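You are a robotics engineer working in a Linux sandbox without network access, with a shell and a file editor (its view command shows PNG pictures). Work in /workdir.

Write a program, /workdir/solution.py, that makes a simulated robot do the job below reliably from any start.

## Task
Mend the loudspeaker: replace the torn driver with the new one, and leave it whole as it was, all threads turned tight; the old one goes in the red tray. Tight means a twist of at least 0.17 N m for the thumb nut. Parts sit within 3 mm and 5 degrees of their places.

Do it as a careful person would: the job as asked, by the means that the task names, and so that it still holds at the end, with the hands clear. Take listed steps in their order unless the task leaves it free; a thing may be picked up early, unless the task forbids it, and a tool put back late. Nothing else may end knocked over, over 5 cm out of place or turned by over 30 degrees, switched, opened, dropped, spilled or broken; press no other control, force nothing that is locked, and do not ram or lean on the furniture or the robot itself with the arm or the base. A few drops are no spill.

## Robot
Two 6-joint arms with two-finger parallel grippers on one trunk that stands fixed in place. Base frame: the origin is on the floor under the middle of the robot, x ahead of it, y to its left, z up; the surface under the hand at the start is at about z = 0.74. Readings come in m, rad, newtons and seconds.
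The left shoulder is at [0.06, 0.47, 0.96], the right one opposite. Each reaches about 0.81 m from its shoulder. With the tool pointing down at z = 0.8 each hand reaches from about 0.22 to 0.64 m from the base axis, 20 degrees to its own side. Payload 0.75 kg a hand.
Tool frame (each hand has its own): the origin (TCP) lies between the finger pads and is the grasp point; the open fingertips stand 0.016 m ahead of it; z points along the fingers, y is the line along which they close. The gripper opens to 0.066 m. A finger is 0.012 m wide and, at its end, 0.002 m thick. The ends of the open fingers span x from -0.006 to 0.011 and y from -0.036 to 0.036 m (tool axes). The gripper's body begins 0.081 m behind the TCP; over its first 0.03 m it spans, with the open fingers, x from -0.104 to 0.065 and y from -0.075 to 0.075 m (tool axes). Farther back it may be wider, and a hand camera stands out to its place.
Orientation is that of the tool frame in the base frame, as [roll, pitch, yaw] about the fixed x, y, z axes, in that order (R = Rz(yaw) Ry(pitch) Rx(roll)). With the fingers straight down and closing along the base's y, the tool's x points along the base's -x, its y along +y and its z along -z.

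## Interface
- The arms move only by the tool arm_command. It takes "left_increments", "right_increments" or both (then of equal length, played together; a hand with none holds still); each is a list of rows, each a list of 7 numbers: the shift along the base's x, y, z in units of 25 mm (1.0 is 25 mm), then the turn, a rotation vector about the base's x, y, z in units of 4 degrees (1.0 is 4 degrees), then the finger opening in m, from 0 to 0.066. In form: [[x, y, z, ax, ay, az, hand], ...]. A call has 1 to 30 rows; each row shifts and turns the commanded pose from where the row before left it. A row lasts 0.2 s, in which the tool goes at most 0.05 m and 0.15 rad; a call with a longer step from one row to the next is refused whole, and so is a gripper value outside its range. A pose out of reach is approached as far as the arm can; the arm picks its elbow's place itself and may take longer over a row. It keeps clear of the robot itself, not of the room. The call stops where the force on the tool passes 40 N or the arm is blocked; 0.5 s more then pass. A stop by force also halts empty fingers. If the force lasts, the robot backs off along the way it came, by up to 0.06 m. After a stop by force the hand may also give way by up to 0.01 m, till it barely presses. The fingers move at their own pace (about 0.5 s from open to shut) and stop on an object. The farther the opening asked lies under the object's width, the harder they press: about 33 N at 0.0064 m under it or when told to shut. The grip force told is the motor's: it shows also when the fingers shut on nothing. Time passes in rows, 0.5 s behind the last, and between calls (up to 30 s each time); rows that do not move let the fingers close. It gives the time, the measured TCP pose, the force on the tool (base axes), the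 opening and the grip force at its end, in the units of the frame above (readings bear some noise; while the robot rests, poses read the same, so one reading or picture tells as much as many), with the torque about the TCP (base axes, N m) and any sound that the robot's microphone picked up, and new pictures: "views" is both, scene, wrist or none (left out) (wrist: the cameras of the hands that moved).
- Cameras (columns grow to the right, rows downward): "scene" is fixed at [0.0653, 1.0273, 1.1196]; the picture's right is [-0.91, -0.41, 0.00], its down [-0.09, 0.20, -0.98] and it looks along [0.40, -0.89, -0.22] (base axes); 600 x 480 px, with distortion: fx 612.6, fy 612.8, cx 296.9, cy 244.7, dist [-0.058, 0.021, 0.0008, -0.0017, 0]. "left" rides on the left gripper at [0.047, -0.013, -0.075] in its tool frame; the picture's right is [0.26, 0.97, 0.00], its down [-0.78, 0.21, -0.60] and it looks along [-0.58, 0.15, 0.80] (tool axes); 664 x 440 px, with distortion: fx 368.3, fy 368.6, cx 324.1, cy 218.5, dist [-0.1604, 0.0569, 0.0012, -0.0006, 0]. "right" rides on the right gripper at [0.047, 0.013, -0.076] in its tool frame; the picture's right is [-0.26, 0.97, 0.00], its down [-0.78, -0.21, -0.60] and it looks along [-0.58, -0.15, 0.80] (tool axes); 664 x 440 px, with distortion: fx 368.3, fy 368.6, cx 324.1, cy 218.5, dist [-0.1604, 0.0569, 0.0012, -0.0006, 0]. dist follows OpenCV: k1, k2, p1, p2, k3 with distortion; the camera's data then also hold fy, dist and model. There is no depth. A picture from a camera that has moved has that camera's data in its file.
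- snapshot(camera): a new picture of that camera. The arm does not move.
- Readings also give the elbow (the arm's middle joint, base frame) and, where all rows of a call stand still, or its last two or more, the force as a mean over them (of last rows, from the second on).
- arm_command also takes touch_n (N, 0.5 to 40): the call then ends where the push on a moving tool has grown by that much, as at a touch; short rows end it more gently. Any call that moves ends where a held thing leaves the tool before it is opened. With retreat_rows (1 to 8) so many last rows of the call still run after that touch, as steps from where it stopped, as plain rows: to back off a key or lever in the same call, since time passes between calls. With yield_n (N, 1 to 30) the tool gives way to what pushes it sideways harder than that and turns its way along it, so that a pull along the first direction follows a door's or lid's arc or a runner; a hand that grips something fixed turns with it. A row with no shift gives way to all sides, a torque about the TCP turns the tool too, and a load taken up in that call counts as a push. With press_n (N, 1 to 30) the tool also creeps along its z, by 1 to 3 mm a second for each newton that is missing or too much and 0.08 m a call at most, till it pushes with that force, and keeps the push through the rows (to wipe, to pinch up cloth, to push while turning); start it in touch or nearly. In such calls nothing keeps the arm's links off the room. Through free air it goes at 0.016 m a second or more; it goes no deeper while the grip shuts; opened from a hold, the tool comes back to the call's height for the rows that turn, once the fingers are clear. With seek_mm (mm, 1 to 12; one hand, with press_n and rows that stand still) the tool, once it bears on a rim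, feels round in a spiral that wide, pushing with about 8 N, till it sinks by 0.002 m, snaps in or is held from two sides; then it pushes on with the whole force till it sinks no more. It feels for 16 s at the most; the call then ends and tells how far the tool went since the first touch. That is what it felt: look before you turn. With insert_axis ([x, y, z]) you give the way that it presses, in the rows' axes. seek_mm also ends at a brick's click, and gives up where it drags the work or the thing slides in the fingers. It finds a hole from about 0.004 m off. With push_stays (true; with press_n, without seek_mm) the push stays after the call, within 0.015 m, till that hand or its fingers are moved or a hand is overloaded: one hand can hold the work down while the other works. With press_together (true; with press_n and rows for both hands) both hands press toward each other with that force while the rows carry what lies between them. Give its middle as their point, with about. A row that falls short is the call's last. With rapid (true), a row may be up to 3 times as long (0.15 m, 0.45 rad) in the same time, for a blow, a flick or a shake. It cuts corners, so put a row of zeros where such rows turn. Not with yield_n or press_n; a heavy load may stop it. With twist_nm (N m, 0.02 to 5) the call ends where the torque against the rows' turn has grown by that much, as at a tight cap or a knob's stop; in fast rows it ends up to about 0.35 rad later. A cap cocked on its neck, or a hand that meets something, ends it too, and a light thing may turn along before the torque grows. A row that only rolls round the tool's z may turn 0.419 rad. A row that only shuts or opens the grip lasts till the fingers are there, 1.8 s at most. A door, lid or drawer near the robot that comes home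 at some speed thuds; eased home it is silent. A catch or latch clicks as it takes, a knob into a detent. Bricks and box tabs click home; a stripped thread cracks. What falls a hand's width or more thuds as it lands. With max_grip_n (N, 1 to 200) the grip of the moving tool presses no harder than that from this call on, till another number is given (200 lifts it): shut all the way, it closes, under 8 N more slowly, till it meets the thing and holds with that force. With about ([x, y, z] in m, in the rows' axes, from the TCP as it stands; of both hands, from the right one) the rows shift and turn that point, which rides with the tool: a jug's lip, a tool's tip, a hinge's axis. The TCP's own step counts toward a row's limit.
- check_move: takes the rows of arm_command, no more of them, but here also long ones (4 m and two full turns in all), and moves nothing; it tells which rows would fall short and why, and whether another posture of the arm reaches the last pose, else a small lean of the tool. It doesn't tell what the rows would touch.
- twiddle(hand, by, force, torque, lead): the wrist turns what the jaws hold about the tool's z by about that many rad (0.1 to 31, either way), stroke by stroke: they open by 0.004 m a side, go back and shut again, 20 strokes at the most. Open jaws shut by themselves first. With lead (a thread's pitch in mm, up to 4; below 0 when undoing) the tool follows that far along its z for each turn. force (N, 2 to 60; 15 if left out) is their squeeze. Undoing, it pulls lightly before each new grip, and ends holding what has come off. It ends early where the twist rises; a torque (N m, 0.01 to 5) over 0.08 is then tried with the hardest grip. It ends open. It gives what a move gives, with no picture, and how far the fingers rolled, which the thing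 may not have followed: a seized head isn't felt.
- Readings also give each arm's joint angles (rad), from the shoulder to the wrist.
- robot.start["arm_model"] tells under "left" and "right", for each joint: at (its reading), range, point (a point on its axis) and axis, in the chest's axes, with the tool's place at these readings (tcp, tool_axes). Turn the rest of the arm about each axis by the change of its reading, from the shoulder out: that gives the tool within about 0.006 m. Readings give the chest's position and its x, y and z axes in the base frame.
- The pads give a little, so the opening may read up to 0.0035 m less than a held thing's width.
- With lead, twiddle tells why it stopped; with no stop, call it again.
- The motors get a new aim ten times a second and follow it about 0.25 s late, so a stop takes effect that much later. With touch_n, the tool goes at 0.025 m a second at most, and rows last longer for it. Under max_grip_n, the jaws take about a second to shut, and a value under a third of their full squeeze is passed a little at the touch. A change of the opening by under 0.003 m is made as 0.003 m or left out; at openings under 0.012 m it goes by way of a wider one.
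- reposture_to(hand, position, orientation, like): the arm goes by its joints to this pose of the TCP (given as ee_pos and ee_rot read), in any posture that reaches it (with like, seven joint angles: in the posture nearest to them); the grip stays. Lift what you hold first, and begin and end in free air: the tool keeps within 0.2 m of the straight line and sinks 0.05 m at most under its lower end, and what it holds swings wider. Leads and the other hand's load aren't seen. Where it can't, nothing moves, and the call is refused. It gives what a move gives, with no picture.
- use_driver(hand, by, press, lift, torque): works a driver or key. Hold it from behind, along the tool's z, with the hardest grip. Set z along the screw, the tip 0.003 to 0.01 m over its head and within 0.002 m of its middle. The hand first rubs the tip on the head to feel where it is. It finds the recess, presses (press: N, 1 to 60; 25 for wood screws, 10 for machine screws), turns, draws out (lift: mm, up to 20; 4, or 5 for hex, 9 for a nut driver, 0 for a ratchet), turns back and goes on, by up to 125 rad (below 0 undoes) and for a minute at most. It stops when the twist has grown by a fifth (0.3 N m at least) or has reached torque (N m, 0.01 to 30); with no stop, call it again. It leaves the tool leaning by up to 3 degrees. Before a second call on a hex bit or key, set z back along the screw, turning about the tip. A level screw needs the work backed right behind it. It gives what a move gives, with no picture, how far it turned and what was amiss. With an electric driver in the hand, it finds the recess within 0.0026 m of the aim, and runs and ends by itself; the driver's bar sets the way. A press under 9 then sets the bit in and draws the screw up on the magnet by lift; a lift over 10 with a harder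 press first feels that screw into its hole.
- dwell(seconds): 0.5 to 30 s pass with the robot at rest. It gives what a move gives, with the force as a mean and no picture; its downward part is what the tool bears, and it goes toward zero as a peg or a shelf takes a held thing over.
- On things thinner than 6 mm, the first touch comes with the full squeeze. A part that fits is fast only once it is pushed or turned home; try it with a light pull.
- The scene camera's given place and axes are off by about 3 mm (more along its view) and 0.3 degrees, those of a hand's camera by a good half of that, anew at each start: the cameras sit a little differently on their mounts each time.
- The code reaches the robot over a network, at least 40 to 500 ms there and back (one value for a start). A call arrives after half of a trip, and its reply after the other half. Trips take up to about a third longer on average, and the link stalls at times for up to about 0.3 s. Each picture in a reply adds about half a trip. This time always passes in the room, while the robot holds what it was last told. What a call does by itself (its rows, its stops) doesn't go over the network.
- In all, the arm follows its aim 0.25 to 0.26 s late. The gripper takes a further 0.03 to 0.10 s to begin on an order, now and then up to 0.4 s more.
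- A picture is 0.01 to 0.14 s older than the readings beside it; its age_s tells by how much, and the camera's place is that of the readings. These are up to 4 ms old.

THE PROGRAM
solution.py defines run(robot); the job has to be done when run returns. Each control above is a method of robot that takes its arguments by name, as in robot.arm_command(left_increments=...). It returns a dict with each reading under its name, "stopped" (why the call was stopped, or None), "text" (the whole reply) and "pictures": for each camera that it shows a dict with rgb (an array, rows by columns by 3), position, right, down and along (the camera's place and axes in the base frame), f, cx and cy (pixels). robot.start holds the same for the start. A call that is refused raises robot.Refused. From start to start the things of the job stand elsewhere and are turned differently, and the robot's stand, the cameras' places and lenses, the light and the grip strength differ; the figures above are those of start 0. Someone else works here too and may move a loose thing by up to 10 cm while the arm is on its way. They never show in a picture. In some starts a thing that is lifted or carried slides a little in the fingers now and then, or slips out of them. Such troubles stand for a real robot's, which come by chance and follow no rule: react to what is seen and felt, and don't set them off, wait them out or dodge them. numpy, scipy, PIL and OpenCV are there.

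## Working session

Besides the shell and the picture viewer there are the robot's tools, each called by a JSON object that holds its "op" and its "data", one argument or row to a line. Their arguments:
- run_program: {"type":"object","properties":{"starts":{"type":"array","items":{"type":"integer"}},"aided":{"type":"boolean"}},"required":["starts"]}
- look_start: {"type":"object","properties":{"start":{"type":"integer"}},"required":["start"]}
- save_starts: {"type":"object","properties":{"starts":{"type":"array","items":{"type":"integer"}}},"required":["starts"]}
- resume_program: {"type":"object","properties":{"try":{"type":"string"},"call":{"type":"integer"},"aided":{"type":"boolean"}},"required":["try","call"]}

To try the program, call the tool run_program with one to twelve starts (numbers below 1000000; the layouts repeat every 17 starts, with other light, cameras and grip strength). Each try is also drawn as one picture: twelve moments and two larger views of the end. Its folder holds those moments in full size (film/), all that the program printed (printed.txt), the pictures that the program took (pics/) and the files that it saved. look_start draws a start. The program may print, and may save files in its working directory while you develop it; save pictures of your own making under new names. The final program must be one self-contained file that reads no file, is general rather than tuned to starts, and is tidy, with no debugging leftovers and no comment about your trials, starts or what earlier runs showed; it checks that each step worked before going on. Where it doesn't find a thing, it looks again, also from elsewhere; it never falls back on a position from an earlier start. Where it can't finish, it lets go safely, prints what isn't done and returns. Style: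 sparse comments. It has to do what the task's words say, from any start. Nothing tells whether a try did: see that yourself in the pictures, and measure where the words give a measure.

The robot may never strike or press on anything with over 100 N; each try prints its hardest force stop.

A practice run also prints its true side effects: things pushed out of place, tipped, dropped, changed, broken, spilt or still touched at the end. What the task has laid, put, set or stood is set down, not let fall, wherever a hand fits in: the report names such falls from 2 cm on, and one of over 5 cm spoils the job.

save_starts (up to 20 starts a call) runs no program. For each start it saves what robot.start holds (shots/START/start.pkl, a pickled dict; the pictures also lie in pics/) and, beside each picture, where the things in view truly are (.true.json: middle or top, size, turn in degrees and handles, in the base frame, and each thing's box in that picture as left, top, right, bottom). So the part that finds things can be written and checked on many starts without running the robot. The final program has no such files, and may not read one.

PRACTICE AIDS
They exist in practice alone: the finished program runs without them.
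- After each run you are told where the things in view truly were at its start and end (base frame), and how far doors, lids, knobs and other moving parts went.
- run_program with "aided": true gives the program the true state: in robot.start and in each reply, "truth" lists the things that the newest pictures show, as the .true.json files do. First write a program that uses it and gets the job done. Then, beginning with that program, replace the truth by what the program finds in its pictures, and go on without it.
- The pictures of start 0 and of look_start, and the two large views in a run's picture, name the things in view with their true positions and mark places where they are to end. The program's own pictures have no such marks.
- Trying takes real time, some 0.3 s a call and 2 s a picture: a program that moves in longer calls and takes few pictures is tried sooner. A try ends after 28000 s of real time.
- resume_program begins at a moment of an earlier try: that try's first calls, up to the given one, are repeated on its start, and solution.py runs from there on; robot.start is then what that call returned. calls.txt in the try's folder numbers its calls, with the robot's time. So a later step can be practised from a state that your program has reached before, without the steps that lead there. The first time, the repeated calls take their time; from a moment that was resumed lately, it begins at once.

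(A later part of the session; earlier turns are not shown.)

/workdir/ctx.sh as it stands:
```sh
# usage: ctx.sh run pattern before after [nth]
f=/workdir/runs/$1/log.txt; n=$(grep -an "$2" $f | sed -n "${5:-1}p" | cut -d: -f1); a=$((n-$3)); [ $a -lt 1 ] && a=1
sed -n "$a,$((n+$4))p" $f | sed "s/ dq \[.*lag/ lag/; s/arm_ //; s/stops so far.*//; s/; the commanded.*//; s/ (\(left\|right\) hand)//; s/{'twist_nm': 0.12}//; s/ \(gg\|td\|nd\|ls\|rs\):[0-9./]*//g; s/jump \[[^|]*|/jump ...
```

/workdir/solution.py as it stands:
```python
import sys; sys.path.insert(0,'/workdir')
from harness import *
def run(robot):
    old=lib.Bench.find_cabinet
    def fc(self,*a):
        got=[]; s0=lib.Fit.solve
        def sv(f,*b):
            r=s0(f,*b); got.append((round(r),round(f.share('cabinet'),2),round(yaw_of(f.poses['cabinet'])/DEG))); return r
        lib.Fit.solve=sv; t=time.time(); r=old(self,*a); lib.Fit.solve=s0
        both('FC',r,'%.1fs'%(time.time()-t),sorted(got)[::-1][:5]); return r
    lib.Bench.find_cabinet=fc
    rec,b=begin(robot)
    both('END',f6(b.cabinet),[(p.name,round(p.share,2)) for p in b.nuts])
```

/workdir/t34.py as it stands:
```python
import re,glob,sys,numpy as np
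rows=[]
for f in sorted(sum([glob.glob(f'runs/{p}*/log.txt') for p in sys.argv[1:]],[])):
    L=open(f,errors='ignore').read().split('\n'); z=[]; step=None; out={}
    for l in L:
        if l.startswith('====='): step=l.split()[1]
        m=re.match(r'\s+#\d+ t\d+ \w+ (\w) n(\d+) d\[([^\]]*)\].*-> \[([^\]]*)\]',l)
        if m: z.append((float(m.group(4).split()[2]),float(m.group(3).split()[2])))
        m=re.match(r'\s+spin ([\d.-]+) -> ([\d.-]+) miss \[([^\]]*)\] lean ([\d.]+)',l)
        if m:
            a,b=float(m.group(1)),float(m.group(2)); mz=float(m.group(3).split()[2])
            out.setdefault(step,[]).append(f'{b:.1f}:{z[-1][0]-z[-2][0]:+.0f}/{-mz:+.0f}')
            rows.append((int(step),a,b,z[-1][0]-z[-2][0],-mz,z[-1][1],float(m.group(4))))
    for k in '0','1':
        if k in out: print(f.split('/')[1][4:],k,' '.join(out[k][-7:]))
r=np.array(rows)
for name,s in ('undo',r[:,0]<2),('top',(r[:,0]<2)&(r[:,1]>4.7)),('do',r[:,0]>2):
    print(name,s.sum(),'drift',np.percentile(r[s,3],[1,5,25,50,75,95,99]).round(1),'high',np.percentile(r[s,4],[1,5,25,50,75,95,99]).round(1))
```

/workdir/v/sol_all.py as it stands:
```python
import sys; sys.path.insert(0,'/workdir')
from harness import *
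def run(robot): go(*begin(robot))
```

{"op": "run_program", "data": {
  "starts": [39,5,22,10,13,16,24,31],
  "aided": true
}}

```text
start 39: the program ran to its end; ended at 14 s after 5 calls; force stops 0; side effects: none; picture: runs/042_start39/film.png
truly, at the start (base frame, m): new driver middle [0.397, -0.36, 0.774], turned -41.0 degrees; spacer sleeve middle [0.41, 0.017, 0.865], turned -90.0 degrees; spacer sleeve middle [0.41, -0.117, 0.865], turned -90.0 degrees; speaker guard middle [0.41, -0.05, 0.885], turned -90.0 degrees; thumb nut middle [0.41, 0.017, 0.888], turned -90.0 degrees; thumb nut middle [0.41, -0.117, 0.888], turned -90.0 degrees; torn driver middle [0.41, -0.05, 0.836], turned -90.0 degrees; red tray top [0.376, 0.216, 0.745], turned -79.0 degrees; loudspeaker cabinet middle [0.41, -0.05, 0.816], turned -90.0 degrees; red tray middle [0.376, 0.216, 0.754], turned -79.0 degrees; loudspeaker leaflet middle [0.636, 0.334, 0.873], turned -83.0 degrees
truly, at the end (base frame, m): new driver middle [0.397, -0.36, 0.774], turned -41.0 degrees; spacer sleeve middle [0.41, 0.017, 0.865], turned -90.0 degrees; spacer sleeve middle [0.41, -0.117, 0.865], turned -90.0 degrees; speaker guard middle [0.41, -0.05, 0.885], turned -90.0 degrees; thumb nut middle [0.41, 0.017, 0.888], turned -90.0 degrees; thumb nut middle [0.41, -0.117, 0.888], turned -90.0 degrees; torn driver middle [0.41, -0.05, 0.836], turned -90.0 degrees; red tray top [0.376, 0.216, 0.745], turned -79.0 degrees; loudspeaker cabinet middle [0.41, -0.05, 0.816], turned -90.0 degrees; red tray middle [0.376, 0.216, 0.754], turned -79.0 degrees; fittings tray middle [0.375, -0.15, 0.578], turned -90.0 degrees; loudspeaker leaflet middle [0.636, 0.334, 0.873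], turned -83.0 degrees
FC True 5.4s [(344, np.float64(0.66), -90), (329, np.float64(0.7), 0), (263, np.float64(0.49), -69), (218, np.float64(0.33), 23), (168, np.float64(0.36), 12)]
FC True 2.6s [(1566, np.float64(0.82), -1), (1543, np.float64(0.82), -1), (1054, np.float64(0.81), -1), (1038, np.float64(0.64), -91), (1013, np.float64(0.64), -91)]
END [ 0.00  0.00 -0.85 | 410.36 -51.22 849.46] [('left nut', np.float64(0.7)), ('right nut', np.float64(0.71))]

start 5: the program ran to its end; ended at 16 s after 5 calls; force stops 0; side effects: none; picture: runs/042_start5/film.png
truly, at the start (base frame, m): new driver middle [0.397, -0.36, 0.774], turned -41.0 degrees; spacer sleeve middle [0.41, 0.017, 0.865], turned -90.0 degrees; spacer sleeve middle [0.41, -0.117, 0.865], turned -90.0 degrees; speaker guard middle [0.41, -0.05, 0.885], turned -90.0 degrees; thumb nut middle [0.41, 0.017, 0.888], turned -90.0 degrees; thumb nut middle [0.41, -0.117, 0.888], turned -90.0 degrees; torn driver middle [0.41, -0.05, 0.836], turned -90.0 degrees; red tray top [0.376, 0.216, 0.745], turned -79.0 degrees; loudspeaker cabinet middle [0.41, -0.05, 0.816], turned -90.0 degrees; red tray middle [0.376, 0.216, 0.754], turned -79.0 degrees; loudspeaker leaflet middle [0.636, 0.334, 0.873], turned -83.0 degrees
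truly, at the end (base frame, m): new driver middle [0.397, -0.36, 0.774], turned -41.0 degrees; spacer sleeve middle [0.41, 0.017, 0.865], turned -90.0 degrees; spacer sleeve middle [0.41, -0.117, 0.865], turned -90.0 degrees; speaker guard middle [0.41, -0.05, 0.885], turned -90.0 degrees; thumb nut middle [0.41, 0.017, 0.888], turned -90.0 degrees; thumb nut middle [0.41, -0.117, 0.888], turned -90.0 degrees; torn driver middle [0.41, -0.05, 0.836], turned -90.0 degrees; red tray top [0.376, 0.216, 0.745], turned -79.0 degrees; loudspeaker cabinet middle [0.41, -0.05, 0.816], turned -90.0 degrees; red tray middle [0.376, 0.216, 0.754], turned -79.0 degrees; fittings tray middle [0.375, -0.15, 0.578], turned -90.0 degrees; loudspeaker leaflet middle [0.636, 0.334, 0.873], turned -83.0 degrees
FC True 4.8s [(327, np.float64(0.68), 0), (297, np.float64(0.65), -90), (265, np.float64(0.68), 0), (214, np.float64(0.52), -88), (147, np.float64(0.23), -83)]
FC True 2.7s [(1619, np.float64(0.84), 0), (1597, np.float64(0.84), 0), (1057, np.float64(0.66), -90), (1040, np.float64(0.83), 0), (1012, np.float64(0.67), -90)]
END [ 0.00  0.00 -0.33 | 408.58 -48.44 849.40] [('left nut', np.float64(0.75)), ('right nut', np.float64(0.76))]

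start 22: the program ran to its end; ended at 15 s after 5 calls; force stops 0; side effects: none; picture: runs/042_start22/film.png
truly, at the start (base frame, m): new driver middle [0.397, -0.36, 0.774], turned -41.0 degrees; spacer sleeve middle [0.41, 0.017, 0.865], turned -90.0 degrees; spacer sleeve middle [0.41, -0.117, 0.865], turned -90.0 degrees; speaker guard middle [0.41, -0.05, 0.885], turned -90.0 degrees; thumb nut middle [0.41, 0.017, 0.888], turned -90.0 degrees; thumb nut middle [0.41, -0.117, 0.888], turned -90.0 degrees; torn driver middle [0.41, -0.05, 0.836], turned -90.0 degrees; red tray top [0.376, 0.216, 0.745], turned -79.0 degrees; loudspeaker cabinet middle [0.41, -0.05, 0.816], turned -90.0 degrees; red tray middle [0.376, 0.216, 0.754], turned -79.0 degrees
truly, at the end (base frame, m): new driver middle [0.397, -0.36, 0.774], turned -41.0 degrees; spacer sleeve middle [0.41, 0.017, 0.865], turned -90.0 degrees; spacer sleeve middle [0.41, -0.117, 0.865], turned -90.0 degrees; speaker guard middle [0.41, -0.05, 0.885], turned -90.0 degrees; thumb nut middle [0.41, 0.017, 0.888], turned -90.0 degrees; thumb nut middle [0.41, -0.117, 0.888], turned -90.0 degrees; torn driver middle [0.41, -0.05, 0.836], turned -90.0 degrees; red tray top [0.376, 0.216, 0.745], turned -79.0 degrees; loudspeaker cabinet middle [0.41, -0.05, 0.816], turned -90.0 degrees; red tray middle [0.376, 0.216, 0.754], turned -79.0 degrees; fittings tray middle [0.375, -0.15, 0.578], turned -90.0 degrees; loudspeaker leaflet middle [0.636, 0.334, 0.873], turned -83.0 degrees; amplifier chassis middle [0.37, 0.455, 0.624], turned -90.0 degrees
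FC True 2.0s [(333, np.float64(0.5), 0), (278, np.float64(0.45), -90), (99, np.float64(0.26), 4), (93, np.float64(0.36), -79), (91, np.float64(0.29), -89)]
FC True 2.0s [(1418, np.float64(0.77), -1), (897, np.float64(0.58), -91), (764, np.float64(0.07), 35), (707, np.float64(0.07), -54), (543, np.float64(0.07), -76)]
END [ 0.00  0.00 -0.55 | 407.27 -48.70 849.49] [('left nut', np.float64(0.66)), ('right nut', np.float64(0.64))]

start 10: the program ran to its end; ended at 15 s after 5 calls; force stops 0; side effects: none; picture: runs/042_start10/film.png
truly, at the start (base frame, m): new driver middle [0.356, -0.221, 0.774], turned 81.0 degrees; spacer sleeve middle [0.41, 0.117, 0.865], turned -90.0 degrees; spacer sleeve middle [0.41, -0.017, 0.865], turned -90.0 degrees; speaker guard middle [0.41, 0.05, 0.885], turned -90.0 degrees; thumb nut middle [0.41, 0.117, 0.888], turned -90.0 degrees; thumb nut middle [0.41, -0.017, 0.888], turned -90.0 degrees; torn driver middle [0.41, 0.05, 0.836], turned -90.0 degrees; red tray top [0.389, 0.35, 0.745], turned -70.0 degrees; loudspeaker cabinet middle [0.41, 0.05, 0.816], turned -90.0 degrees; red tray middle [0.389, 0.35, 0.754], turned -70.0 degrees
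truly, at the end (base frame, m): new driver middle [0.356, -0.221, 0.774], turned 81.0 degrees; spacer sleeve middle [0.41, 0.117, 0.865], turned -90.0 degrees; spacer sleeve middle [0.41, -0.017, 0.865], turned -90.0 degrees; speaker guard middle [0.41, 0.05, 0.885], turned -90.0 degrees; thumb nut middle [0.41, 0.117, 0.888], turned -90.0 degrees; thumb nut middle [0.41, -0.017, 0.888], turned -90.0 degrees; torn driver middle [0.41, 0.05, 0.836], turned -90.0 degrees; red tray top [0.389, 0.35, 0.745], turned -70.0 degrees; loudspeaker cabinet middle [0.41, 0.05, 0.816], turned -90.0 degrees; red tray middle [0.389, 0.35, 0.754], turned -70.0 degrees; fittings tray middle [0.375, -0.05, 0.578], turned -90.0 degrees; valve tray middle [0.375, 0.245, 0.579], turned -90.0 degrees
FC True 4.4s [(354, np.float64(0.72), 0), (300, np.float64(0.65), -90), (157, np.float64(0.38), 81), (143, np.float64(0.24), -96), (136, np.float64(0.33), 0)]
FC True 2.5s [(1432, np.float64(0.8), 0), (1408, np.float64(0.8), 0), (921, np.float64(0.54), -90), (757, np.float64(0.16), 85), (712, np.float64(0.06), 56)]
END [ 0.00  0.00  0.38 | 405.48  49.13 850.10] [('left nut', np.float64(0.69)), ('right nut', np.float64(0.7))]

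start 13: the program ran to its end; ended at 17 s after 5 calls; force stops 0; side effects: none; picture: runs/042_start13/film.png
truly, at the start (base frame, m): new driver middle [0.392, -0.277, 0.774], turned 51.0 degrees; spacer sleeve middle [0.41, 0.067, 0.865], turned -90.0 degrees; spacer sleeve middle [0.41, -0.067, 0.865], turned -90.0 degrees; speaker guard middle [0.41, 0.0, 0.885], turned -90.0 degrees; thumb nut middle [0.41, 0.067, 0.888], turned -90.0 degrees; thumb nut middle [0.41, -0.067, 0.888], turned -90.0 degrees; torn driver middle [0.41, 0.0, 0.836], turned -90.0 degrees; red tray top [0.381, 0.281, 0.745], turned -100.0 degrees; loudspeaker cabinet middle [0.41, 0.0, 0.816], turned -90.0 degrees; red tray middle [0.381, 0.281, 0.754], turned -100.0 degrees
truly, at the end (base frame, m): new driver middle [0.392, -0.277, 0.774], turned 51.0 degrees; spacer sleeve middle [0.41, 0.067, 0.865], turned -90.0 degrees; spacer sleeve middle [0.41, -0.067, 0.865], turned -90.0 degrees; speaker guard middle [0.41, 0.0, 0.885], turned -90.0 degrees; thumb nut middle [0.41, 0.067, 0.888], turned -90.0 degrees; thumb nut middle [0.41, -0.067, 0.888], turned -90.0 degrees; torn driver middle [0.41, 0.0, 0.836], turned -90.0 degrees; red tray top [0.381, 0.281, 0.745], turned -100.0 degrees; loudspeaker cabinet middle [0.41, 0.0, 0.816], turned -90.0 degrees; red tray middle [0.381, 0.281, 0.754], turned -100.0 degrees; fittings tray middle [0.375, -0.1, 0.578], turned -90.0 degrees; valve tray middle [0.375, 0.195, 0.579], turned -90.0 degrees
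FC True 3.6s [(411, np.float64(0.77), 0), (396, np.float64(0.77), 0), (352, np.float64(0.71), -90), (335, np.float64(0.7), -90), (158, np.float64(0.17), -95)]
FC True 2.8s [(1599, np.float64(0.81), 0), (1578, np.float64(0.81), 0), (1022, np.float64(0.58), -90), (998, np.float64(0.59), -90), (847, np.float64(0.1), 74)]
END [ 0.00  0.00 -0.33 | 411.52   1.27 850.17] [('left nut', np.float64(0.74)), ('right nut', np.float64(0.77))]

start 16: the program ran to its end; ended at 14 s after 5 calls; force stops 0; side effects: none; picture: runs/042_start16/film.png
truly, at the start (base frame, m): new driver middle [0.436, -0.113, 0.774], turned -38.0 degrees; spacer sleeve middle [0.46, 0.167, 0.865], turned -90.0 degrees; spacer sleeve middle [0.46, 0.033, 0.865], turned -90.0 degrees; speaker guard middle [0.46, 0.1, 0.885], turned -90.0 degrees; thumb nut middle [0.46, 0.167, 0.888], turned -90.0 degrees; thumb nut middle [0.46, 0.033, 0.888], turned -90.0 degrees; torn driver middle [0.46, 0.1, 0.836], turned -90.0 degrees; red tray top [0.422, 0.39, 0.745], turned -72.0 degrees; loudspeaker cabinet middle [0.46, 0.1, 0.816], turned -90.0 degrees; red tray middle [0.422, 0.39, 0.754], turned -72.0 degrees
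truly, at the end (base frame, m): new driver middle [0.436, -0.113, 0.774], turned -38.0 degrees; spacer sleeve middle [0.46, 0.167, 0.865], turned -90.0 degrees; spacer sleeve middle [0.46, 0.033, 0.865], turned -90.0 degrees; speaker guard middle [0.46, 0.1, 0.885], turned -90.0 degrees; thumb nut middle [0.46, 0.167, 0.888], turned -90.0 degrees; thumb nut middle [0.46, 0.033, 0.888], turned -90.0 degrees; torn driver middle [0.46, 0.1, 0.836], turned -90.0 degrees; red tray top [0.422, 0.39, 0.745], turned -72.0 degrees; loudspeaker cabinet middle [0.46, 0.1, 0.816], turned -90.0 degrees; red tray middle [0.422, 0.39, 0.754], turned -72.0 degrees; fittings tray middle [0.425, 0.0, 0.578], turned -90.0 degrees; valve tray middle [0.425, 0.295, 0.579], turned -90.0 degrees
FC True 3.3s [(360, np.float64(0.75), 0), (296, np.float64(0.71), -90), (175, np.float64(0.3), -90), (153, np.float64(0.3), 1), (109, np.float64(0.42), -31)]
FC True 3.3s [(1642, np.float64(0.82), 0), (1618, np.float64(0.82), 0), (1024, np.float64(0.56), -90), (1000, np.float64(0.56), -90), (534, np.float64(0.12), 0)]
END [ 0.00  0.00 -0.40 | 460.34  96.77 849.57] [('left nut', np.float64(0.71)), ('right nut', np.float64(0.78))]

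start 24: the program ran to its end; ended at 15 s after 5 calls; force stops 0; side effects: none; picture: runs/042_start24/film.png
truly, at the start (base frame, m): new driver middle [0.403, -0.27, 0.774], turned 21.0 degrees; spacer sleeve middle [0.41, 0.067, 0.865], turned -90.0 degrees; spacer sleeve middle [0.41, -0.067, 0.865], turned -90.0 degrees; speaker guard middle [0.41, 0.0, 0.885], turned -90.0 degrees; thumb nut middle [0.41, 0.067, 0.888], turned -90.0 degrees; thumb nut middle [0.41, -0.067, 0.888], turned -90.0 degrees; torn driver middle [0.41, 0.0, 0.836], turned -90.0 degrees; red tray top [0.366, 0.314, 0.745], turned -104.0 degrees; loudspeaker cabinet middle [0.41, 0.0, 0.816], turned -90.0 degrees; red tray middle [0.366, 0.314, 0.754], turned -104.0 degrees
truly, at the end (base frame, m): new driver middle [0.403, -0.27, 0.774], turned 21.0 degrees; spacer sleeve middle [0.41, 0.067, 0.865], turned -90.0 degrees; spacer sleeve middle [0.41, -0.067, 0.865], turned -90.0 degrees; speaker guard middle [0.41, 0.0, 0.885], turned -90.0 degrees; thumb nut middle [0.41, 0.067, 0.888], turned -90.0 degrees; thumb nut middle [0.41, -0.067, 0.888], turned -90.0 degrees; torn driver middle [0.41, 0.0, 0.836], turned -90.0 degrees; red tray top [0.366, 0.314, 0.745], turned -104.0 degrees; loudspeaker cabinet middle [0.41, 0.0, 0.816], turned -90.0 degrees; red tray middle [0.366, 0.314, 0.754], turned -104.0 degrees; fittings tray middle [0.375, -0.1, 0.578], turned -90.0 degrees; loudspeaker leaflet middle [0.658, 0.432, 0.873], turned -96.0 degrees
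FC True 5.5s [(395, np.float64(0.8), 0), (334, np.float64(0.74), -90), (166, np.float64(0.15), -96), (140, np.float64(0.16), 0), (118, np.float64(0.17), -88)]
FC True 1.9s [(1551, np.float64(0.8), 1), (1536, np.float64(0.8), 1), (1521, np.float64(0.79), 1), (1001, np.float64(0.68), -89), (990, np.float64(0.68), -89)]
END [ 0.00  0.00  0.80 | 405.90  -0.23 849.36] [('left nut', np.float64(0.78)), ('right nut', np.float64(0.74))]

start 31: the program ran to its end; ended at 16 s after 5 calls; force stops 0; side effects: none; picture: runs/042_start31/film.png
truly, at the start (base frame, m): new driver middle [0.414, -0.267, 0.774], turned -119.0 degrees; spacer sleeve middle [0.46, 0.017, 0.865], turned -90.0 degrees; spacer sleeve middle [0.46, -0.117, 0.865], turned -90.0 degrees; speaker guard middle [0.46, -0.05, 0.885], turned -90.0 degrees; thumb nut middle [0.46, 0.017, 0.888], turned -90.0 degrees; thumb nut middle [0.46, -0.117, 0.888], turned -90.0 degrees; torn driver middle [0.46, -0.05, 0.836], turned -90.0 degrees; red tray top [0.416, 0.228, 0.745], turned -99.0 degrees; loudspeaker cabinet middle [0.46, -0.05, 0.816], turned -90.0 degrees
truly, at the end (base frame, m): new driver middle [0.414, -0.267, 0.774], turned -119.0 degrees; spacer sleeve middle [0.46, 0.017, 0.865], turned -90.0 degrees; spacer sleeve middle [0.46, -0.117, 0.865], turned -90.0 degrees; speaker guard middle [0.46, -0.05, 0.885], turned -90.0 degrees; thumb nut middle [0.46, 0.017, 0.888], turned -90.0 degrees; thumb nut middle [0.46, -0.117, 0.888], turned -90.0 degrees; torn driver middle [0.46, -0.05, 0.836], turned -90.0 degrees; red tray top [0.416, 0.228, 0.745], turned -99.0 degrees; loudspeaker cabinet middle [0.46, -0.05, 0.816], turned -90.0 degrees; red tray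 middle [0.416, 0.228, 0.754], turned -99.0 degrees; fuse cap middle [0.348, -0.15, 0.587], turned -90.0 degrees; fittings tray middle [0.425, -0.15, 0.578], turned -90.0 degrees; lamp jewel middle [0.348, -0.23, 0.585], turned -90.0 degrees; loudspeaker leaflet middle [0.677, 0.368, 0.873], turned -90.0 degrees; amplifier chassis middle [0.42, 0.455, 0.624], turned -90.0 degrees
FC True 5.1s [(456, np.float64(0.73), 0), (348, np.float64(0.68), -90), (198, np.float64(0.39), 15), (171, np.float64(0.39), -76), (97, np.float64(0.33), 82)]
FC True 2.1s [(1553, np.float64(0.81), 0), (1527, np.float64(0.81), 0), (998, np.float64(0.66), -90), (970, np.float64(0.65), -90), (887, np.float64(0.77), 0)]
END [ 0.00  0.00 -0.13 | 461.02 -45.75 849.56] [('left nut', np.float64(0.74)), ('right nut', np.float64(0.73))]
```

```bash
cd /workdir && cp v/sol_all.py solution.py && cp -r src src_043
```

```text
(no output)
```

{"op": "run_program", "data": {
  "starts": [26,27,30,35,39,40,41,42,43,44,45,46],
  "aided": true
}}

```text
start 26: the program ran to its end; ended at 1097 s after 678 calls; force stops 0; side effects: none; picture: runs/043_start26/film.png
truly, at the start (base frame, m): new driver middle [0.421, -0.3, 0.774], turned -26.0 degrees; spacer sleeve middle [0.46, 0.067, 0.865], turned -90.0 degrees; spacer sleeve middle [0.46, -0.067, 0.865], turned -90.0 degrees; speaker guard middle [0.46, 0.0, 0.885], turned -90.0 degrees; thumb nut middle [0.46, 0.067, 0.888], turned -90.0 degrees; thumb nut middle [0.46, -0.067, 0.888], turned -90.0 degrees; torn driver middle [0.46, 0.0, 0.836], turned -90.0 degrees; red tray top [0.448, 0.309, 0.745], turned -100.0 degrees; loudspeaker cabinet middle [0.46, 0.0, 0.816], turned -90.0 degrees; red tray middle [0.448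, 0.309, 0.754], turned -100.0 degrees
truly, at the end (base frame, m): new driver middle [0.478, 0.004, 0.836], turned -97.0 degrees; spacer sleeve middle [0.486, 0.07, 0.865], turned -72.0 degrees; spacer sleeve middle [0.47, -0.063, 0.865], turned -118.0 degrees; speaker guard middle [0.478, 0.002, 0.885], turned -97.0 degrees; thumb nut middle [0.486, 0.07, 0.888], turned 112.0 degrees; thumb nut middle [0.47, -0.064, 0.888], turned -58.0 degrees; torn driver middle [0.447, 0.312, 0.779], turned -120.0 degrees; red tray top [0.449, 0.308, 0.745], turned -100.0 degrees; red tray middle [0.449, 0.308, 0.754], turned -100.0 degrees
Trying again, as the right arm fell short: stopped in row 7 (right hand): the held thing left the tool; the commanded pose is now the measured one
Trying again, as the right arm fell short: stopped in row 6 (right hand): the held thing left the tool; the commanded pose is now the measured one
DONE

start 27: the program ran to its end; ended at 961 s after 539 calls; force stops 0; side effects: none; picture: runs/043_start27/film.png
truly, at the start (base frame, m): new driver middle [0.357, -0.221, 0.774], turned 81.0 degrees; spacer sleeve middle [0.41, 0.117, 0.865], turned -90.0 degrees; spacer sleeve middle [0.41, -0.017, 0.865], turned -90.0 degrees; speaker guard middle [0.41, 0.05, 0.885], turned -90.0 degrees; thumb nut middle [0.41, 0.117, 0.888], turned -90.0 degrees; thumb nut middle [0.41, -0.017, 0.888], turned -90.0 degrees; torn driver middle [0.41, 0.05, 0.836], turned -90.0 degrees; red tray top [0.389, 0.35, 0.745], turned -70.0 degrees; loudspeaker cabinet middle [0.41, 0.05, 0.816], turned -90.0 degrees; red tray middle [0.389, 0.35, 0.754], turned -70.0 degrees
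truly, at the end (base frame, m): new driver middle [0.423, 0.051, 0.836], turned 88.0 degrees; spacer sleeve middle [0.426, 0.119, 0.865], turned -88.0 degrees; spacer sleeve middle [0.421, -0.015, 0.865], turned -98.0 degrees; speaker guard middle [0.424, 0.052, 0.885], turned -92.0 degrees; thumb nut middle [0.426, 0.119, 0.888], turned 117.0 degrees; thumb nut middle [0.42, -0.015, 0.888], turned 108.0 degrees; torn driver middle [0.383, 0.348, 0.779], turned -60.0 degrees; red tray middle [0.389, 0.35, 0.754], turned -70.0 degrees; loudspeaker leaflet middle [0.641, 0.491, 0.873], turned -88.0 degrees; loudspeaker cabinet middle [0.423, 0.052, 0.816], turned -92.0 degrees
DONE

start 30: the program ran to its end; ended at 429 s after 254 calls; force stops 0; side effects: none; picture: runs/043_start30/film.png
truly, at the start (base frame, m): new driver middle [0.392, -0.276, 0.774], turned 51.0 degrees; spacer sleeve middle [0.41, 0.067, 0.865], turned -90.0 degrees; spacer sleeve middle [0.41, -0.067, 0.865], turned -90.0 degrees; speaker guard middle [0.41, 0.0, 0.885], turned -90.0 degrees; thumb nut middle [0.41, 0.067, 0.888], turned -90.0 degrees; thumb nut middle [0.41, -0.067, 0.888], turned -90.0 degrees; torn driver middle [0.41, 0.0, 0.836], turned -90.0 degrees; red tray top [0.38, 0.281, 0.745], turned -100.0 degrees; loudspeaker cabinet middle [0.41, 0.0, 0.816], turned -90.0 degrees; red tray middle [0.38, 0.281, 0.754], turned -100.0 degrees
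truly, at the end (base frame, m): new driver middle [0.392, -0.276, 0.774], turned 51.0 degrees; spacer sleeve middle [0.429, 0.076, 0.865], turned -98.0 degrees; spacer sleeve middle [0.411, -0.057, 0.865], turned -98.0 degrees; speaker guard middle [0.42, 0.01, 0.885], turned -98.0 degrees; thumb nut middle [0.437, 0.026, 0.857], turned -43.0 degrees; thumb nut middle [0.411, -0.057, 0.888], turned -98.0 degrees; torn driver middle [0.42, 0.01, 0.836], turned -98.0 degrees; red tray top [0.38, 0.281, 0.745], turned -100.0 degrees; red tray middle [0.38, 0.281, 0.754], turned -100.0 degrees; loudspeaker leaflet middle [0.637, 0.411, 0.873], turned -93.0 degrees
Trying again, as the left arm fell short: stopped in row 5 (left hand): the held thing left the tool; the commanded pose is now the measured one
Trying again, as the left nut is not to be found
Trying again, as the left nut is not to be found
Trying again, as the left nut is not to be found
Trying again, as the left nut is not to be found
Trying again, as the left nut is not to be found
Trying again, as the left nut is not to be found
TROUBLE in 0 take_off_nut left nut the left nut is not to be found

start 35: the program ran to its end; ended at 1134 s after 630 calls; force stops 0; side effects: none; picture: runs/043_start35/film.png
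truly, at the start (base frame, m): new driver middle [0.433, -0.28, 0.774], turned -102.0 degrees; spacer sleeve middle [0.46, 0.017, 0.865], turned -90.0 degrees; spacer sleeve middle [0.46, -0.117, 0.865], turned -90.0 degrees; speaker guard middle [0.46, -0.05, 0.885], turned -90.0 degrees; thumb nut middle [0.46, 0.017, 0.888], turned -90.0 degrees; thumb nut middle [0.46, -0.117, 0.888], turned -90.0 degrees; torn driver middle [0.46, -0.05, 0.836], turned -90.0 degrees; red tray top [0.409, 0.248, 0.745], turned -99.0 degrees; red tray middle [0.409, 0.248, 0.754], turned -99.0 degrees; loudspeaker cabinet middle [0.46, -0.05, 0.816], turned -90.0 degrees
truly, at the end (base frame, m): new driver middle [0.469, -0.041, 0.836], turned -98.0 degrees; spacer sleeve middle [0.48, 0.026, 0.865], turned -79.0 degrees; speaker guard middle [0.47, -0.041, 0.885], turned -99.0 degrees; thumb nut middle [0.48, 0.026, 0.888], turned 142.0 degrees; torn driver middle [0.414, 0.254, 0.779], turned -121.0 degrees; red tray middle [0.409, 0.248, 0.754], turned -99.0 degrees
DONE

start 39: the program ran to its end; ended at 854 s after 532 calls; force stops 0; side effects: none; picture: runs/043_start39/film.png
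truly, at the start (base frame, m): new driver middle [0.397, -0.36, 0.774], turned -41.0 degrees; spacer sleeve middle [0.41, 0.017, 0.865], turned -90.0 degrees; spacer sleeve middle [0.41, -0.117, 0.865], turned -90.0 degrees; speaker guard middle [0.41, -0.05, 0.885], turned -90.0 degrees; thumb nut middle [0.41, 0.017, 0.888], turned -90.0 degrees; thumb nut middle [0.41, -0.117, 0.888], turned -90.0 degrees; torn driver middle [0.41, -0.05, 0.836], turned -90.0 degrees; red tray top [0.376, 0.216, 0.745], turned -79.0 degrees; loudspeaker cabinet middle [0.41, -0.05, 0.816], turned -90.0 degrees; red tray middle [0.376, 0.216, 0.754], turned -79.0 degrees; loudspeaker leaflet middle [0.636, 0.334, 0.873], turned -83.0 degrees
truly, at the end (base frame, m): new driver middle [0.419, -0.05, 0.836], turned -91.0 degrees; spacer sleeve middle [0.42, 0.016, 0.865], turned -91.0 degrees; spacer sleeve middle [0.418, -0.118, 0.865], turned -91.0 degrees; speaker guard middle [0.419, -0.052, 0.885], turned -91.0 degrees; thumb nut middle [0.42, 0.016, 0.888], turned -95.0 degrees; thumb nut middle [0.417, -0.118, 0.888], turned -96.0 degrees; torn driver middle [0.376, 0.217, 0.779], turned -135.0 degrees; red tray top [0.376, 0.216, 0.745], turned -79.0 degrees; red tray middle [0.376, 0.216, 0.754], turned -79.0 degrees; loudspeaker leaflet middle [0.636, 0.334, 0.873], turned -83.0 degrees; loudspeaker cabinet middle [0.418, -0.051, 0.816], turned -91.0 degrees
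Trying again, as the guard is not where it should be
DONE

start 40: the program ran to its end; ended at 1381 s after 638 calls; force stops 2, the hardest at 48 N; side effects: none; picture: runs/043_start40/film.png
truly, at the start (base frame, m): new driver middle [0.438, -0.335, 0.774], turned 97.0 degrees; spacer sleeve middle [0.46, -0.117, 0.865], turned -90.0 degrees; speaker guard middle [0.46, -0.05, 0.885], turned -90.0 degrees; thumb nut middle [0.46, 0.017, 0.888], turned -90.0 degrees; thumb nut middle [0.46, -0.117, 0.888], turned -90.0 degrees; torn driver middle [0.46, -0.05, 0.836], turned -90.0 degrees; red tray top [0.444, 0.258, 0.745], turned -105.0 degrees; loudspeaker cabinet middle [0.46, -0.05, 0.816], turned -90.0 degrees; red tray middle [0.444, 0.258, 0.754], turned -105.0 degrees
truly, at the end (base frame, m): new driver middle [0.478, -0.044, 0.836], turned 87.0 degrees; spacer sleeve middle [0.482, 0.023, 0.865], turned -110.0 degrees; speaker guard middle [0.479, -0.044, 0.885], turned -93.0 degrees; thumb nut middle [0.481, 0.024, 0.888], turned -129.0 degrees; thumb nut middle [0.474, -0.11, 0.888], turned 103.0 degrees; torn driver middle [0.438, 0.256, 0.779], turned -121.0 degrees; red tray top [0.444, 0.258, 0.745], turned -105.0 degrees; red tray middle [0.444, 0.258, 0.754], turned -105.0 degrees
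Trying again, as the right arm fell short: stopped in row 1 (right hand): the force on the tool passed its limit at 48 N (the readings are from after the stop); the commanded pose is now the measured one
Trying again, as the right arm fell short: stopped in row 1 (right hand): the force on the tool passed its limit at 43 N (the readings are from after the stop); the commanded pose is now the measured one
DONE

start 41: the program ran to its end; ended at 958 s after 547 calls; force stops 0; side effects: none; picture: runs/043_start41/film.png
truly, at the start (base frame, m): new driver middle [0.403, -0.27, 0.774], turned 21.0 degrees; spacer sleeve middle [0.41, 0.067, 0.865], turned -90.0 degrees; spacer sleeve middle [0.41, -0.067, 0.865], turned -90.0 degrees; speaker guard middle [0.41, 0.0, 0.885], turned -90.0 degrees; thumb nut middle [0.41, 0.067, 0.888], turned -90.0 degrees; thumb nut middle [0.41, -0.067, 0.888], turned -90.0 degrees; torn driver middle [0.41, 0.0, 0.836], turned -90.0 degrees; red tray top [0.366, 0.314, 0.745], turned -104.0 degrees; loudspeaker cabinet middle [0.41, 0.0, 0.816], turned -90.0 degrees; red tray middle [0.366, 0.314, 0.754], turned -104.0 degrees
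truly, at the end (base frame, m): new driver middle [0.414, -0.002, 0.836], turned 87.0 degrees; spacer sleeve middle [0.418, 0.066, 0.865], turned -93.0 degrees; spacer sleeve middle [0.411, -0.069, 0.865], turned -77.0 degrees; speaker guard middle [0.414, -0.002, 0.885], turned -93.0 degrees; thumb nut middle [0.419, 0.065, 0.888], turned 88.0 degrees; thumb nut middle [0.411, -0.068, 0.888], turned 86.0 degrees; torn driver middle [0.359, 0.308, 0.779], turned -45.0 degrees; red tray top [0.366, 0.314, 0.745], turned -104.0 degrees; red tray middle [0.366, 0.314, 0.754], turned -104.0 degrees; loudspeaker leaflet middle [0.658, 0.432, 0.873], turned -96.0 degrees
Trying again, as the right arm fell short: stopped in row 5 (right hand): the held thing left the tool; the commanded pose is now the measured one
DONE

start 42: the program ran to its end; ended at 1174 s after 595 calls; force stops 0; side effects: none; picture: runs/043_start42/film.png
truly, at the start (base frame, m): new driver middle [0.511, -0.33, 0.774], turned -94.0 degrees; spacer sleeve middle [0.51, -0.033, 0.865], turned -90.0 degrees; spacer sleeve middle [0.51, -0.167, 0.865], turned -90.0 degrees; speaker guard middle [0.51, -0.1, 0.885], turned -90.0 degrees; thumb nut middle [0.51, -0.033, 0.888], turned -90.0 degrees; thumb nut middle [0.51, -0.167, 0.888], turned -90.0 degrees; torn driver middle [0.51, -0.1, 0.836], turned -90.0 degrees; red tray top [0.471, 0.215, 0.745], turned -73.0 degrees; red tray middle [0.471, 0.215, 0.754], turned -73.0 degrees; loudspeaker cabinet middle [0.51, -0.1, 0.816], turned -90.0 degrees
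truly, at the end (base frame, m): new driver middle [0.516, -0.091, 0.836], turned -90.0 degrees; spacer sleeve middle [0.515, -0.024, 0.865], turned -62.0 degrees; spacer sleeve middle [0.516, -0.157, 0.865], turned -82.0 degrees; speaker guard middle [0.516, -0.091, 0.885], turned -89.0 degrees; thumb nut middle [0.515, -0.024, 0.888], turned 25.0 degrees; thumb nut middle [0.517, -0.158, 0.888], turned -74.0 degrees; torn driver middle [0.473, 0.216, 0.779], turned -75.0 degrees; red tray top [0.471, 0.215, 0.745], turned -73.0 degrees; red tray middle [0.471, 0.215, 0.754], turned -73.0 degrees
truly, parts that move: beech bench leaf turns from 0 (shut) to 90 (open) degrees: -0 at the start, -0 to -0 on the way, -0 at the end
DONE

start 43: the program ran to its end; ended at 944 s after 557 calls; force stops 0; side effects: none; picture: runs/043_start43/film.png
truly, at the start (base frame, m): new driver middle [0.421, -0.3, 0.774], turned -26.0 degrees; spacer sleeve middle [0.46, 0.067, 0.865], turned -90.0 degrees; spacer sleeve middle [0.46, -0.067, 0.865], turned -90.0 degrees; speaker guard middle [0.46, 0.0, 0.885], turned -90.0 degrees; thumb nut middle [0.46, 0.067, 0.888], turned -90.0 degrees; thumb nut middle [0.46, -0.067, 0.888], turned -90.0 degrees; torn driver middle [0.46, 0.0, 0.836], turned -90.0 degrees; red tray top [0.448, 0.309, 0.745], turned -100.0 degrees; loudspeaker cabinet middle [0.46, 0.0, 0.816], turned -90.0 degrees; red tray middle [0.448, 0.309, 0.754], turned -100.0 degrees
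truly, at the end (base frame, m): new driver middle [0.477, -0.002, 0.836], turned -88.0 degrees; spacer sleeve middle [0.475, 0.066, 0.865], turned -128.0 degrees; speaker guard middle [0.477, 0.0, 0.885], turned -88.0 degrees; thumb nut middle [0.474, 0.066, 0.888], turned 8.0 degrees; thumb nut middle [0.479, -0.068, 0.888], turned 114.0 degrees; torn driver middle [0.448, 0.31, 0.779], turned -120.0 degrees; red tray middle [0.448, 0.308, 0.754], turned -100.0 degrees
DONE

start 44: the program ran to its end; ended at 922 s after 539 calls; force stops 0; side effects: none; picture: runs/043_start44/film.png
truly, at the start (base frame, m): new driver middle [0.356, -0.221, 0.774], turned 81.0 degrees; spacer sleeve middle [0.41, 0.117, 0.865], turned -90.0 degrees; spacer sleeve middle [0.41, -0.017, 0.865], turned -90.0 degrees; speaker guard middle [0.41, 0.05, 0.885], turned -90.0 degrees; thumb nut middle [0.41, 0.117, 0.888], turned -90.0 degrees; thumb nut middle [0.41, -0.017, 0.888], turned -90.0 degrees; torn driver middle [0.41, 0.05, 0.836], turned -90.0 degrees; red tray top [0.389, 0.35, 0.745], turned -70.0 degrees; loudspeaker cabinet middle [0.41, 0.05, 0.816], turned -90.0 degrees; red tray middle [0.389, 0.35, 0.754], turned -70.0 degrees
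truly, at the end (base frame, m): new driver middle [0.42, 0.048, 0.836], turned 96.0 degrees; spacer sleeve middle [0.412, 0.115, 0.865], turned -76.0 degrees; speaker guard middle [0.421, 0.049, 0.885], turned -84.0 degrees; thumb nut middle [0.413, 0.115, 0.888], turned 151.0 degrees; torn driver middle [0.386, 0.35, 0.779], turned -60.0 degrees; red tray middle [0.39, 0.35, 0.754], turned -70.0 degrees; loudspeaker leaflet middle [0.641, 0.491, 0.873], turned -88.0 degrees; loudspeaker cabinet middle [0.42, 0.049, 0.816], turned -84.0 degrees
DONE

start 45: the program ran to its end; ended at 1050 s after 533 calls; force stops 0; side effects: none; picture: runs/043_start45/film.png
truly, at the start (base frame, m): new driver middle [0.4, -0.275, 0.774], turned -121.0 degrees; spacer sleeve middle [0.41, 0.017, 0.865], turned -90.0 degrees; spacer sleeve middle [0.41, -0.117, 0.865], turned -90.0 degrees; speaker guard middle [0.41, -0.05, 0.885], turned -90.0 degrees; thumb nut middle [0.41, 0.017, 0.888], turned -90.0 degrees; thumb nut middle [0.41, -0.117, 0.888], turned -90.0 degrees; torn driver middle [0.41, -0.05, 0.836], turned -90.0 degrees; red tray top [0.353, 0.231, 0.745], turned -84.0 degrees; loudspeaker cabinet middle [0.41, -0.05, 0.816], turned -90.0 degrees; red tray middle [0.353, 0.231, 0.754], turned -84.0 degrees
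truly, at the end (base frame, m): new driver middle [0.418, -0.05, 0.836], turned -91.0 degrees; spacer sleeve middle [0.419, 0.018, 0.865], turned -106.0 degrees; speaker guard middle [0.418, -0.05, 0.885], turned -90.0 degrees; thumb nut middle [0.418, 0.018, 0.888], turned 108.0 degrees; thumb nut middle [0.418, -0.116, 0.888], turned 91.0 degrees; torn driver middle [0.355, 0.236, 0.779], turned -59.0 degrees; red tray middle [0.354, 0.23, 0.754], turned -84.0 degrees; loudspeaker leaflet middle [0.638, 0.355, 0.873], turned -100.0 degrees; loudspeaker cabinet middle [0.418, -0.049, 0.816], turned -90.0 degrees
Trying again, as the right arm fell short: stopped in row 5 (right hand): the held thing left the tool; the commanded pose is now the measured one
DONE

start 46: the program ran to its end; ended at 840 s after 523 calls; force stops 0; side effects: none; picture: runs/043_start46/film.png
truly, at the start (base frame, m): new driver middle [0.389, -0.266, 0.774], turned -72.0 degrees; spacer sleeve middle [0.41, 0.067, 0.865], turned -90.0 degrees; spacer sleeve middle [0.41, -0.067, 0.865], turned -90.0 degrees; speaker guard middle [0.41, 0.0, 0.885], turned -90.0 degrees; thumb nut middle [0.41, 0.067, 0.888], turned -90.0 degrees; thumb nut middle [0.41, -0.067, 0.888], turned -90.0 degrees; torn driver middle [0.41, 0.0, 0.836], turned -90.0 degrees; red tray top [0.389, 0.311, 0.745], turned -110.0 degrees; loudspeaker cabinet middle [0.41, 0.0, 0.816], turned -90.0 degrees; red tray middle [0.389, 0.311, 0.754], turned -110.0 degrees
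truly, at the end (base frame, m): new driver middle [0.418, -0.003, 0.836], turned -92.0 degrees; spacer sleeve middle [0.419, 0.065, 0.865], turned -72.0 degrees; spacer sleeve middle [0.417, -0.069, 0.865], turned -91.0 degrees; speaker guard middle [0.418, -0.002, 0.885], turned -91.0 degrees; thumb nut middle [0.419, 0.065, 0.888], turned -130.0 degrees; thumb nut middle [0.416, -0.069, 0.888], turned 39.0 degrees; torn driver middle [0.412, 0.309, 0.779], turned -44.0 degrees; red tray top [0.39, 0.311, 0.745], turned -110.0 degrees; red tray middle [0.39, 0.311, 0.754], turned -110.0 degrees; loudspeaker leaflet middle [0.648, 0.446, 0.873], turned -85.0 degrees; amplifier chassis middle [0.37, 0.505, 0.624], turned -90.0 degrees
truly, parts that move: small white mailer right front ear turns from 90 (shut) to 0 (open) degrees: -0 at the start, -0 to -0 on the way, -0 at the end; small white mailer front wall turns from 90 (shut) to 0 (open) degrees: 0 at the start, 0 to 0 on the way, 0 at the end
DONE
```

```bash
cd /workdir; W=190 sh ctx.sh 043_start30 "Trying again" 45 14 1; python3 t34.py 043 | tail -3; python3 t36.py 043 | tail -10
```

```text
 look #33 l 3.1s cab 0.64/410 jump [ 0.46 0.48 -0.25] ln:0.70/171 rn:0.77/78 turns 4.03
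 spin 3.53 -> 4.03 miss [ 0.9 -0.2 0.7] lean 0.3 slack 48 swing 1.04 cab [ 0.4 0.4 -0.4]
 #34 t88 l n26 d[ 1.5 0.6 -0. ] r0 -> [422.8 72.7 901.2] F[ 0.5 -0.2 -0.2] T[0.02, 0.01, 0.03] w36.0 g0
 look #35 l 3.0s cab 0.64/412 jump [ 0.78 0.48 -0.01] ln:0.71/171 rn:0.73/77 turns 4.56
 spin 4.03 -> 4.56 miss [ 0.5 0.3 -0.3] lean 0.1 slack 48 swing 1.04 cab [ 0.8 0.5 -0.3]
 #36 t96 l n26 d[ 0.9 -0.1 0.1] r0 -> [423.1 73.8 901.4] F[-0.6 -0.1 -0.6] T[0.03, 0.09, 0.01] w36.0 g0
 look #37 l 2.3s cab 0.64/404 jump [ 0.11 0.35 0.01] ln:0.68/171 rn:0.74/77 turns 5.26
 spin 4.56 -> 5.26 miss [ 1.4 0. -0.3] lean 0.1 slack 48 swing 1.04 cab [ 0.1 0.4 -0.4]
 #38 t105 l n26 d[0.3 1.1 0.2] r1 -> [423.3 74.5 902.7] F[-2.6 3. -0.1] T[-0.05, -0.06, -0.01] w35.7 g0
 look #39 l 3.6s cab 0.64/397 jump [ 0.53 0.45 0.12] ln:0.71/170 rn:0.72/77 turns 5.90
 spin 5.26 -> 5.90 miss [ 2.1 0.4 -1.3] lean 0.2 slack 48 swing 1.04 cab [ 0.5 0.5 -0.3]
 #40 t106 l n1 d[ 1.4 -1.5 0. ] r1 -> [425.6 72.2 903.3] F[ 2.1 -2.7 -0.2] T[0.08, 0.08, 0.03] w35.7 g0
 corr [-0.1 -0.2 0. 2.2 0.4 -1.3] > [-0.2 0.7 0.2 -1.3 0.2 -1.9] cmd [ 0. -0. 0. 0. -10. 0.] got [ -0. 0. -2. -2. -14. 3.] lag [ -1. -17. -4. 1. -2. -0.]
 #41 t113 l n26 d[1. 0. 0.3] r0 -> [426.1 71.9 904.3] F[-2.4 3.8 0.1] T[-0.02, -0.09, 0.01] w36.0 g0
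 look #42 l 3.8s cab 0.64/400 jump [ 1.31 1.18 -0.14] ln:0.66/180 rn:0.69/77 turns 6.02
 spin 5.90 -> 6.02 miss [-0.9 2.4 -3. ] lean 0.8 slack 47 swing 1.04 cab [ 1.3 1.1 -0.9]
 #43 t115 l n1 d[ 2.1 3.1 -9.3] r1 -> [429. 74.9 899.9] F[-0.5 2.2 0.9] T[0.04, 0.01, 0.0] w36.0 g0
 corr [-0.2 0.7 -0. -0.8 2.4 -3. ] > [-0.2 0.2 0.2 -0.5 -1.8 1.4] cmd [ 7. 17. 0. -0. -0. 4.] got [ 8. 10. -3. -0. 2. 12.] lag [ -1. -10. 1. 0. -7. 1.]
 #44 t116 l n1 d[-1.6 -1.5 0. ] r1 -> [428.2 74.4 898.7] F[-2.8 2.7 0.8] T[0.02, -0.02, 0.0] w36.0 g0
 corr [-0.2 0.2 0.2 -0.5 -1.8 1.4] > [ 0.1 0.1 0.2 -0.3 -0.8 2.6] cmd [ 0. -0. 0. 11. -0. 0.] got [ 0. 2. -0. 5. 0. 1.] lag [ -1. -12. 2. 6. -7. -0.]
 #45 t123 l n26 d[2.4 0.2 9.2] r1 -> [429.8 73.5 901.2] F[ 2.8 -3.3 0.4] T[0.1, 0.07, -0.02] w35.7 g0
 look #46 l 3.0s cab 0.64/405 jump [ 0.99 0.91 0.16] ln:0.69/184 rn:0.72/77 turns 6.20
 spin 6.02 -> 6.20 miss [-1. 0.8 0.3] lean 0.5 slack 46 swing 1.04 cab [ 1. 0.8 -1.1]
 #47 t131 l n26 d[ 1.4 -0.7 0.3] r1 -> [430.1 72.9 903.9] F[ 1.1 -2. -0.3] T[0.08, 0.03, -0.01] w35.7 g0
 look #48 l 3.0s cab 0.64/393 jump [ 0.42 0.96 -0.13] ln:0.68/181 rn:0.68/77 turns 6.11
 spin 6.20 -> 6.11 miss [-1.5 2.3 -2.5] lean 0.7 slack 45 swing 1.04 cab [ 0.5 0.8 -0.5]
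 #49 t133 l n5 d[ 0.2 -0.5 2.4] r57 -> [430.4 72.7 903.7] F[ 2.6 -1.8 1.2] T[-0.02, 0.03, 0.01] w35.7 g0
 #50 t133 l n1 d[ 0.9 3.9 -8.5] r1 -> [429.5 75.4 901.6] F[-3.8 3.8 -0.7] T[-0.04, -0.06, 0.04] w35.7 g0
 corr [ 0.1 0.8 -0. -1.9 2.1 -2.3] > [ 0.1 -0.3 -0.1 0.9 0.9 -0.2] cmd [ 6. 16. 0. 0. 8. 18.] got [ 2. 6. -4. -0. 16. 0.] lag [ 4. -8. -8. -0. -3. 7.]
 #51 t135 l n4 d[ 0.3 -0.4 43.5] r2 -> [430.1 75.5 926.8] F[ 0.5 -0.9 -2. ] T[-0.12, -0.02, -0.02] w35.7 g0
 miss [-0.3 -0.5 0.1] [-0.1 0.2 -0. ] lag [ 3. -36. -18. 2. 8. 7.] slack 38 load 0.86
--- grasp left nut left cost 24 lean 0 rel -0 heading -53 gap 9.1 slack 42 load 0.87 1.3s
 #52 t137 l n3 d[ 1.6 -1.6 -18.4] r3 -> [432.2 74.9 925.5] F[-3.8 4. -0.6] T[0.04, 0.04, 0.02] w40.6 g0
 miss [ 0.9 -1.1 -1.2] [ 0.1 -0.2 -0.1] lag [ 1. -6. -16. -0. 0. 3.] slack 36 load 0.87
 look #53 l 2.1s cab 0.76/258 jump [ 0.95 1.75 0.32] ln:0.65/156 turns 6.37
 sink from [ 0.7 0. -21.2]
 #54 t139 l n4 d[ -0.3 1.4 -16.9] r0 -> [432.9 74.8 913. ] F[ 1.2 -1.2 0.2] T[0.03, 0.09, 0.03] w36.6 g0
 miss [ 0.4 -0.2 -0.3] [ 0. -0.2 -0. ] lag [ 1. -7. 1. -2. -8. 4.] slack 39 load 0.87
 #55 t140 l n1 d[-0.3 0.3 -4.5] r0 -> [432.6 75.2 908.6] F[0.7 0. 1.1] T[0.06, 0.08, 0.04] w36.6 g0
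 #56 t141 l n1 d[-0.2 0.2 -2.9] r0 -> [431.5 76.1 901.8] F[-3.1 4.3 -1.3] T[-0.03, -0.02, 0.02] w36.6 g0
 sink True [ 1.2 -1.5 2.4]
 #57 t142 l n1 d[ 2.2 -2.4 18.5] r2 -> [432.8 74.7 903.5] F[ 1.7 -2.4 -0.5] T[0.02, 0.02, 0.0] w36.6 g0
 corr [-0.1 -1.3 -0. 2. -0.2 2.4] > [-0.1 -0.7 -0. -0.1 -0.2 0.7] cmd [ 0. -34. 0. 0. -9. 0.] got [-0. -1. -3. -0. -5. -0.] lag [ 1. -41. -6. -1. -6. 5.]
 #58 t143 l n3 d[ -1.6 0.4 -11.3] r1 -> [432.5 73.8 904.3] F[ 0.9 -1. 0. ] T[0.05, 0.1, -0.01] w23.6 g33
 #59 t145 l n5 d[ 1.4 -0.7 34.2] r2 -> [433.4 73.5 925.8] F[ 0.7 0.1 -2.2] T[-0.07, -0.03, -0.01] w0.0 g25 stopped in row 5: the held thing left the tool
PRINT Trying again, as the left arm fell short: stopped in row 5: the held thing left the tool
 #60 t146 l n3 d[ 1.2 -2. 8.8] r1 -> [434.2 71.9 928.8] F[ 0. 0.1 -0.6] T[0.05, 0.06, 0.01] w36.9 g0
 look #61 l 2.9s cab 0.74/252 jump [ 0.20 0.60 -0.08]
 #62 t147 repo l n1 d[0 0 0] r0 -> [433.8 72.1 927.2] F[ 0.3 0. -0.9] T[-0.08, -0.05, 0.01] w36.9 g0
 #63 t148 l n3 d[-19.2 9.1 11.1] r7 -> [416. 82.8 929.9] F[ 3.3 -4.6 -0.4] T[0.07, 0.06, 0.01] w66.0 g0
 miss [-0.4 0.2 0.2] [ 0.4 0.1 -0.1] lag [ -3. -38. -0. -1. -2. -2.] slack 52 load 0.83
 look #64 l 2.0s cab 0.74/395 jump [ 0.23 0.39 -0.06] rt:0.55/30
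 #65 t150 l n4 d[-42. 26. 6.8] r0 -> [373.2 107.4 941. ] F[ 2.9 -3.3 -0.4] T[0.08, 0.07, 0.02] w66.0 g0
 miss [-0.8 0.5 -0.7] [-0.1 0.1 0.1] lag [ -0. -35. 3. -1. -5. -1.] slack 92 load 0.74
 look #66 l 2.1s cab 0.68/329 jump [ 0.14 -0.22 0.01] rn:0.77/38 rt:0.53/196
undo 321 drift [-2.9 -1.9 -0.3  0.4  1.3  3.5  5.1] high [-3.5 -2.  -0.4  0.6  1.7  3.4  5.8]
top 98 drift [-2.7 -1.1 -0.1  0.5  1.5  3.8  5.1] high [-2.6 -2.  -0.4  0.9  2.   3.7  6.1]
do 251 drift [-3.3 -2.1 -0.7  0.   1.1  2.7  4.1] high [-3.6 -2.2 -0.7  0.3  1.6  3.8  4.8]
 [ 0.04  0.4   0.01  0.39  0.07]] sd [0.68 0.77] res [0.61 0.66] cmd sd [1.01 1.01] [0.2  0.21]
miss after out [-2.15 -1.6  -0.6   0.    0.7   1.8   2.4 ] side [-1.9  -1.5  -0.6   0.    0.45  1.4   2.25]
-9 -3 4 hand out -0.6 sd 0.5
-3 -2 8 hand out -0.2 sd 0.7
-2 -1 35 hand out -0.4 sd 0.7
-1 0 189 hand out -0.1 sd 0.6
0 1 218 hand out 0.2 sd 0.6
1 2 66 hand out 0.4 sd 0.7
2 3 21 hand out 0.7 sd 0.5
3 9 6 hand out 0.6 sd 0.4
```

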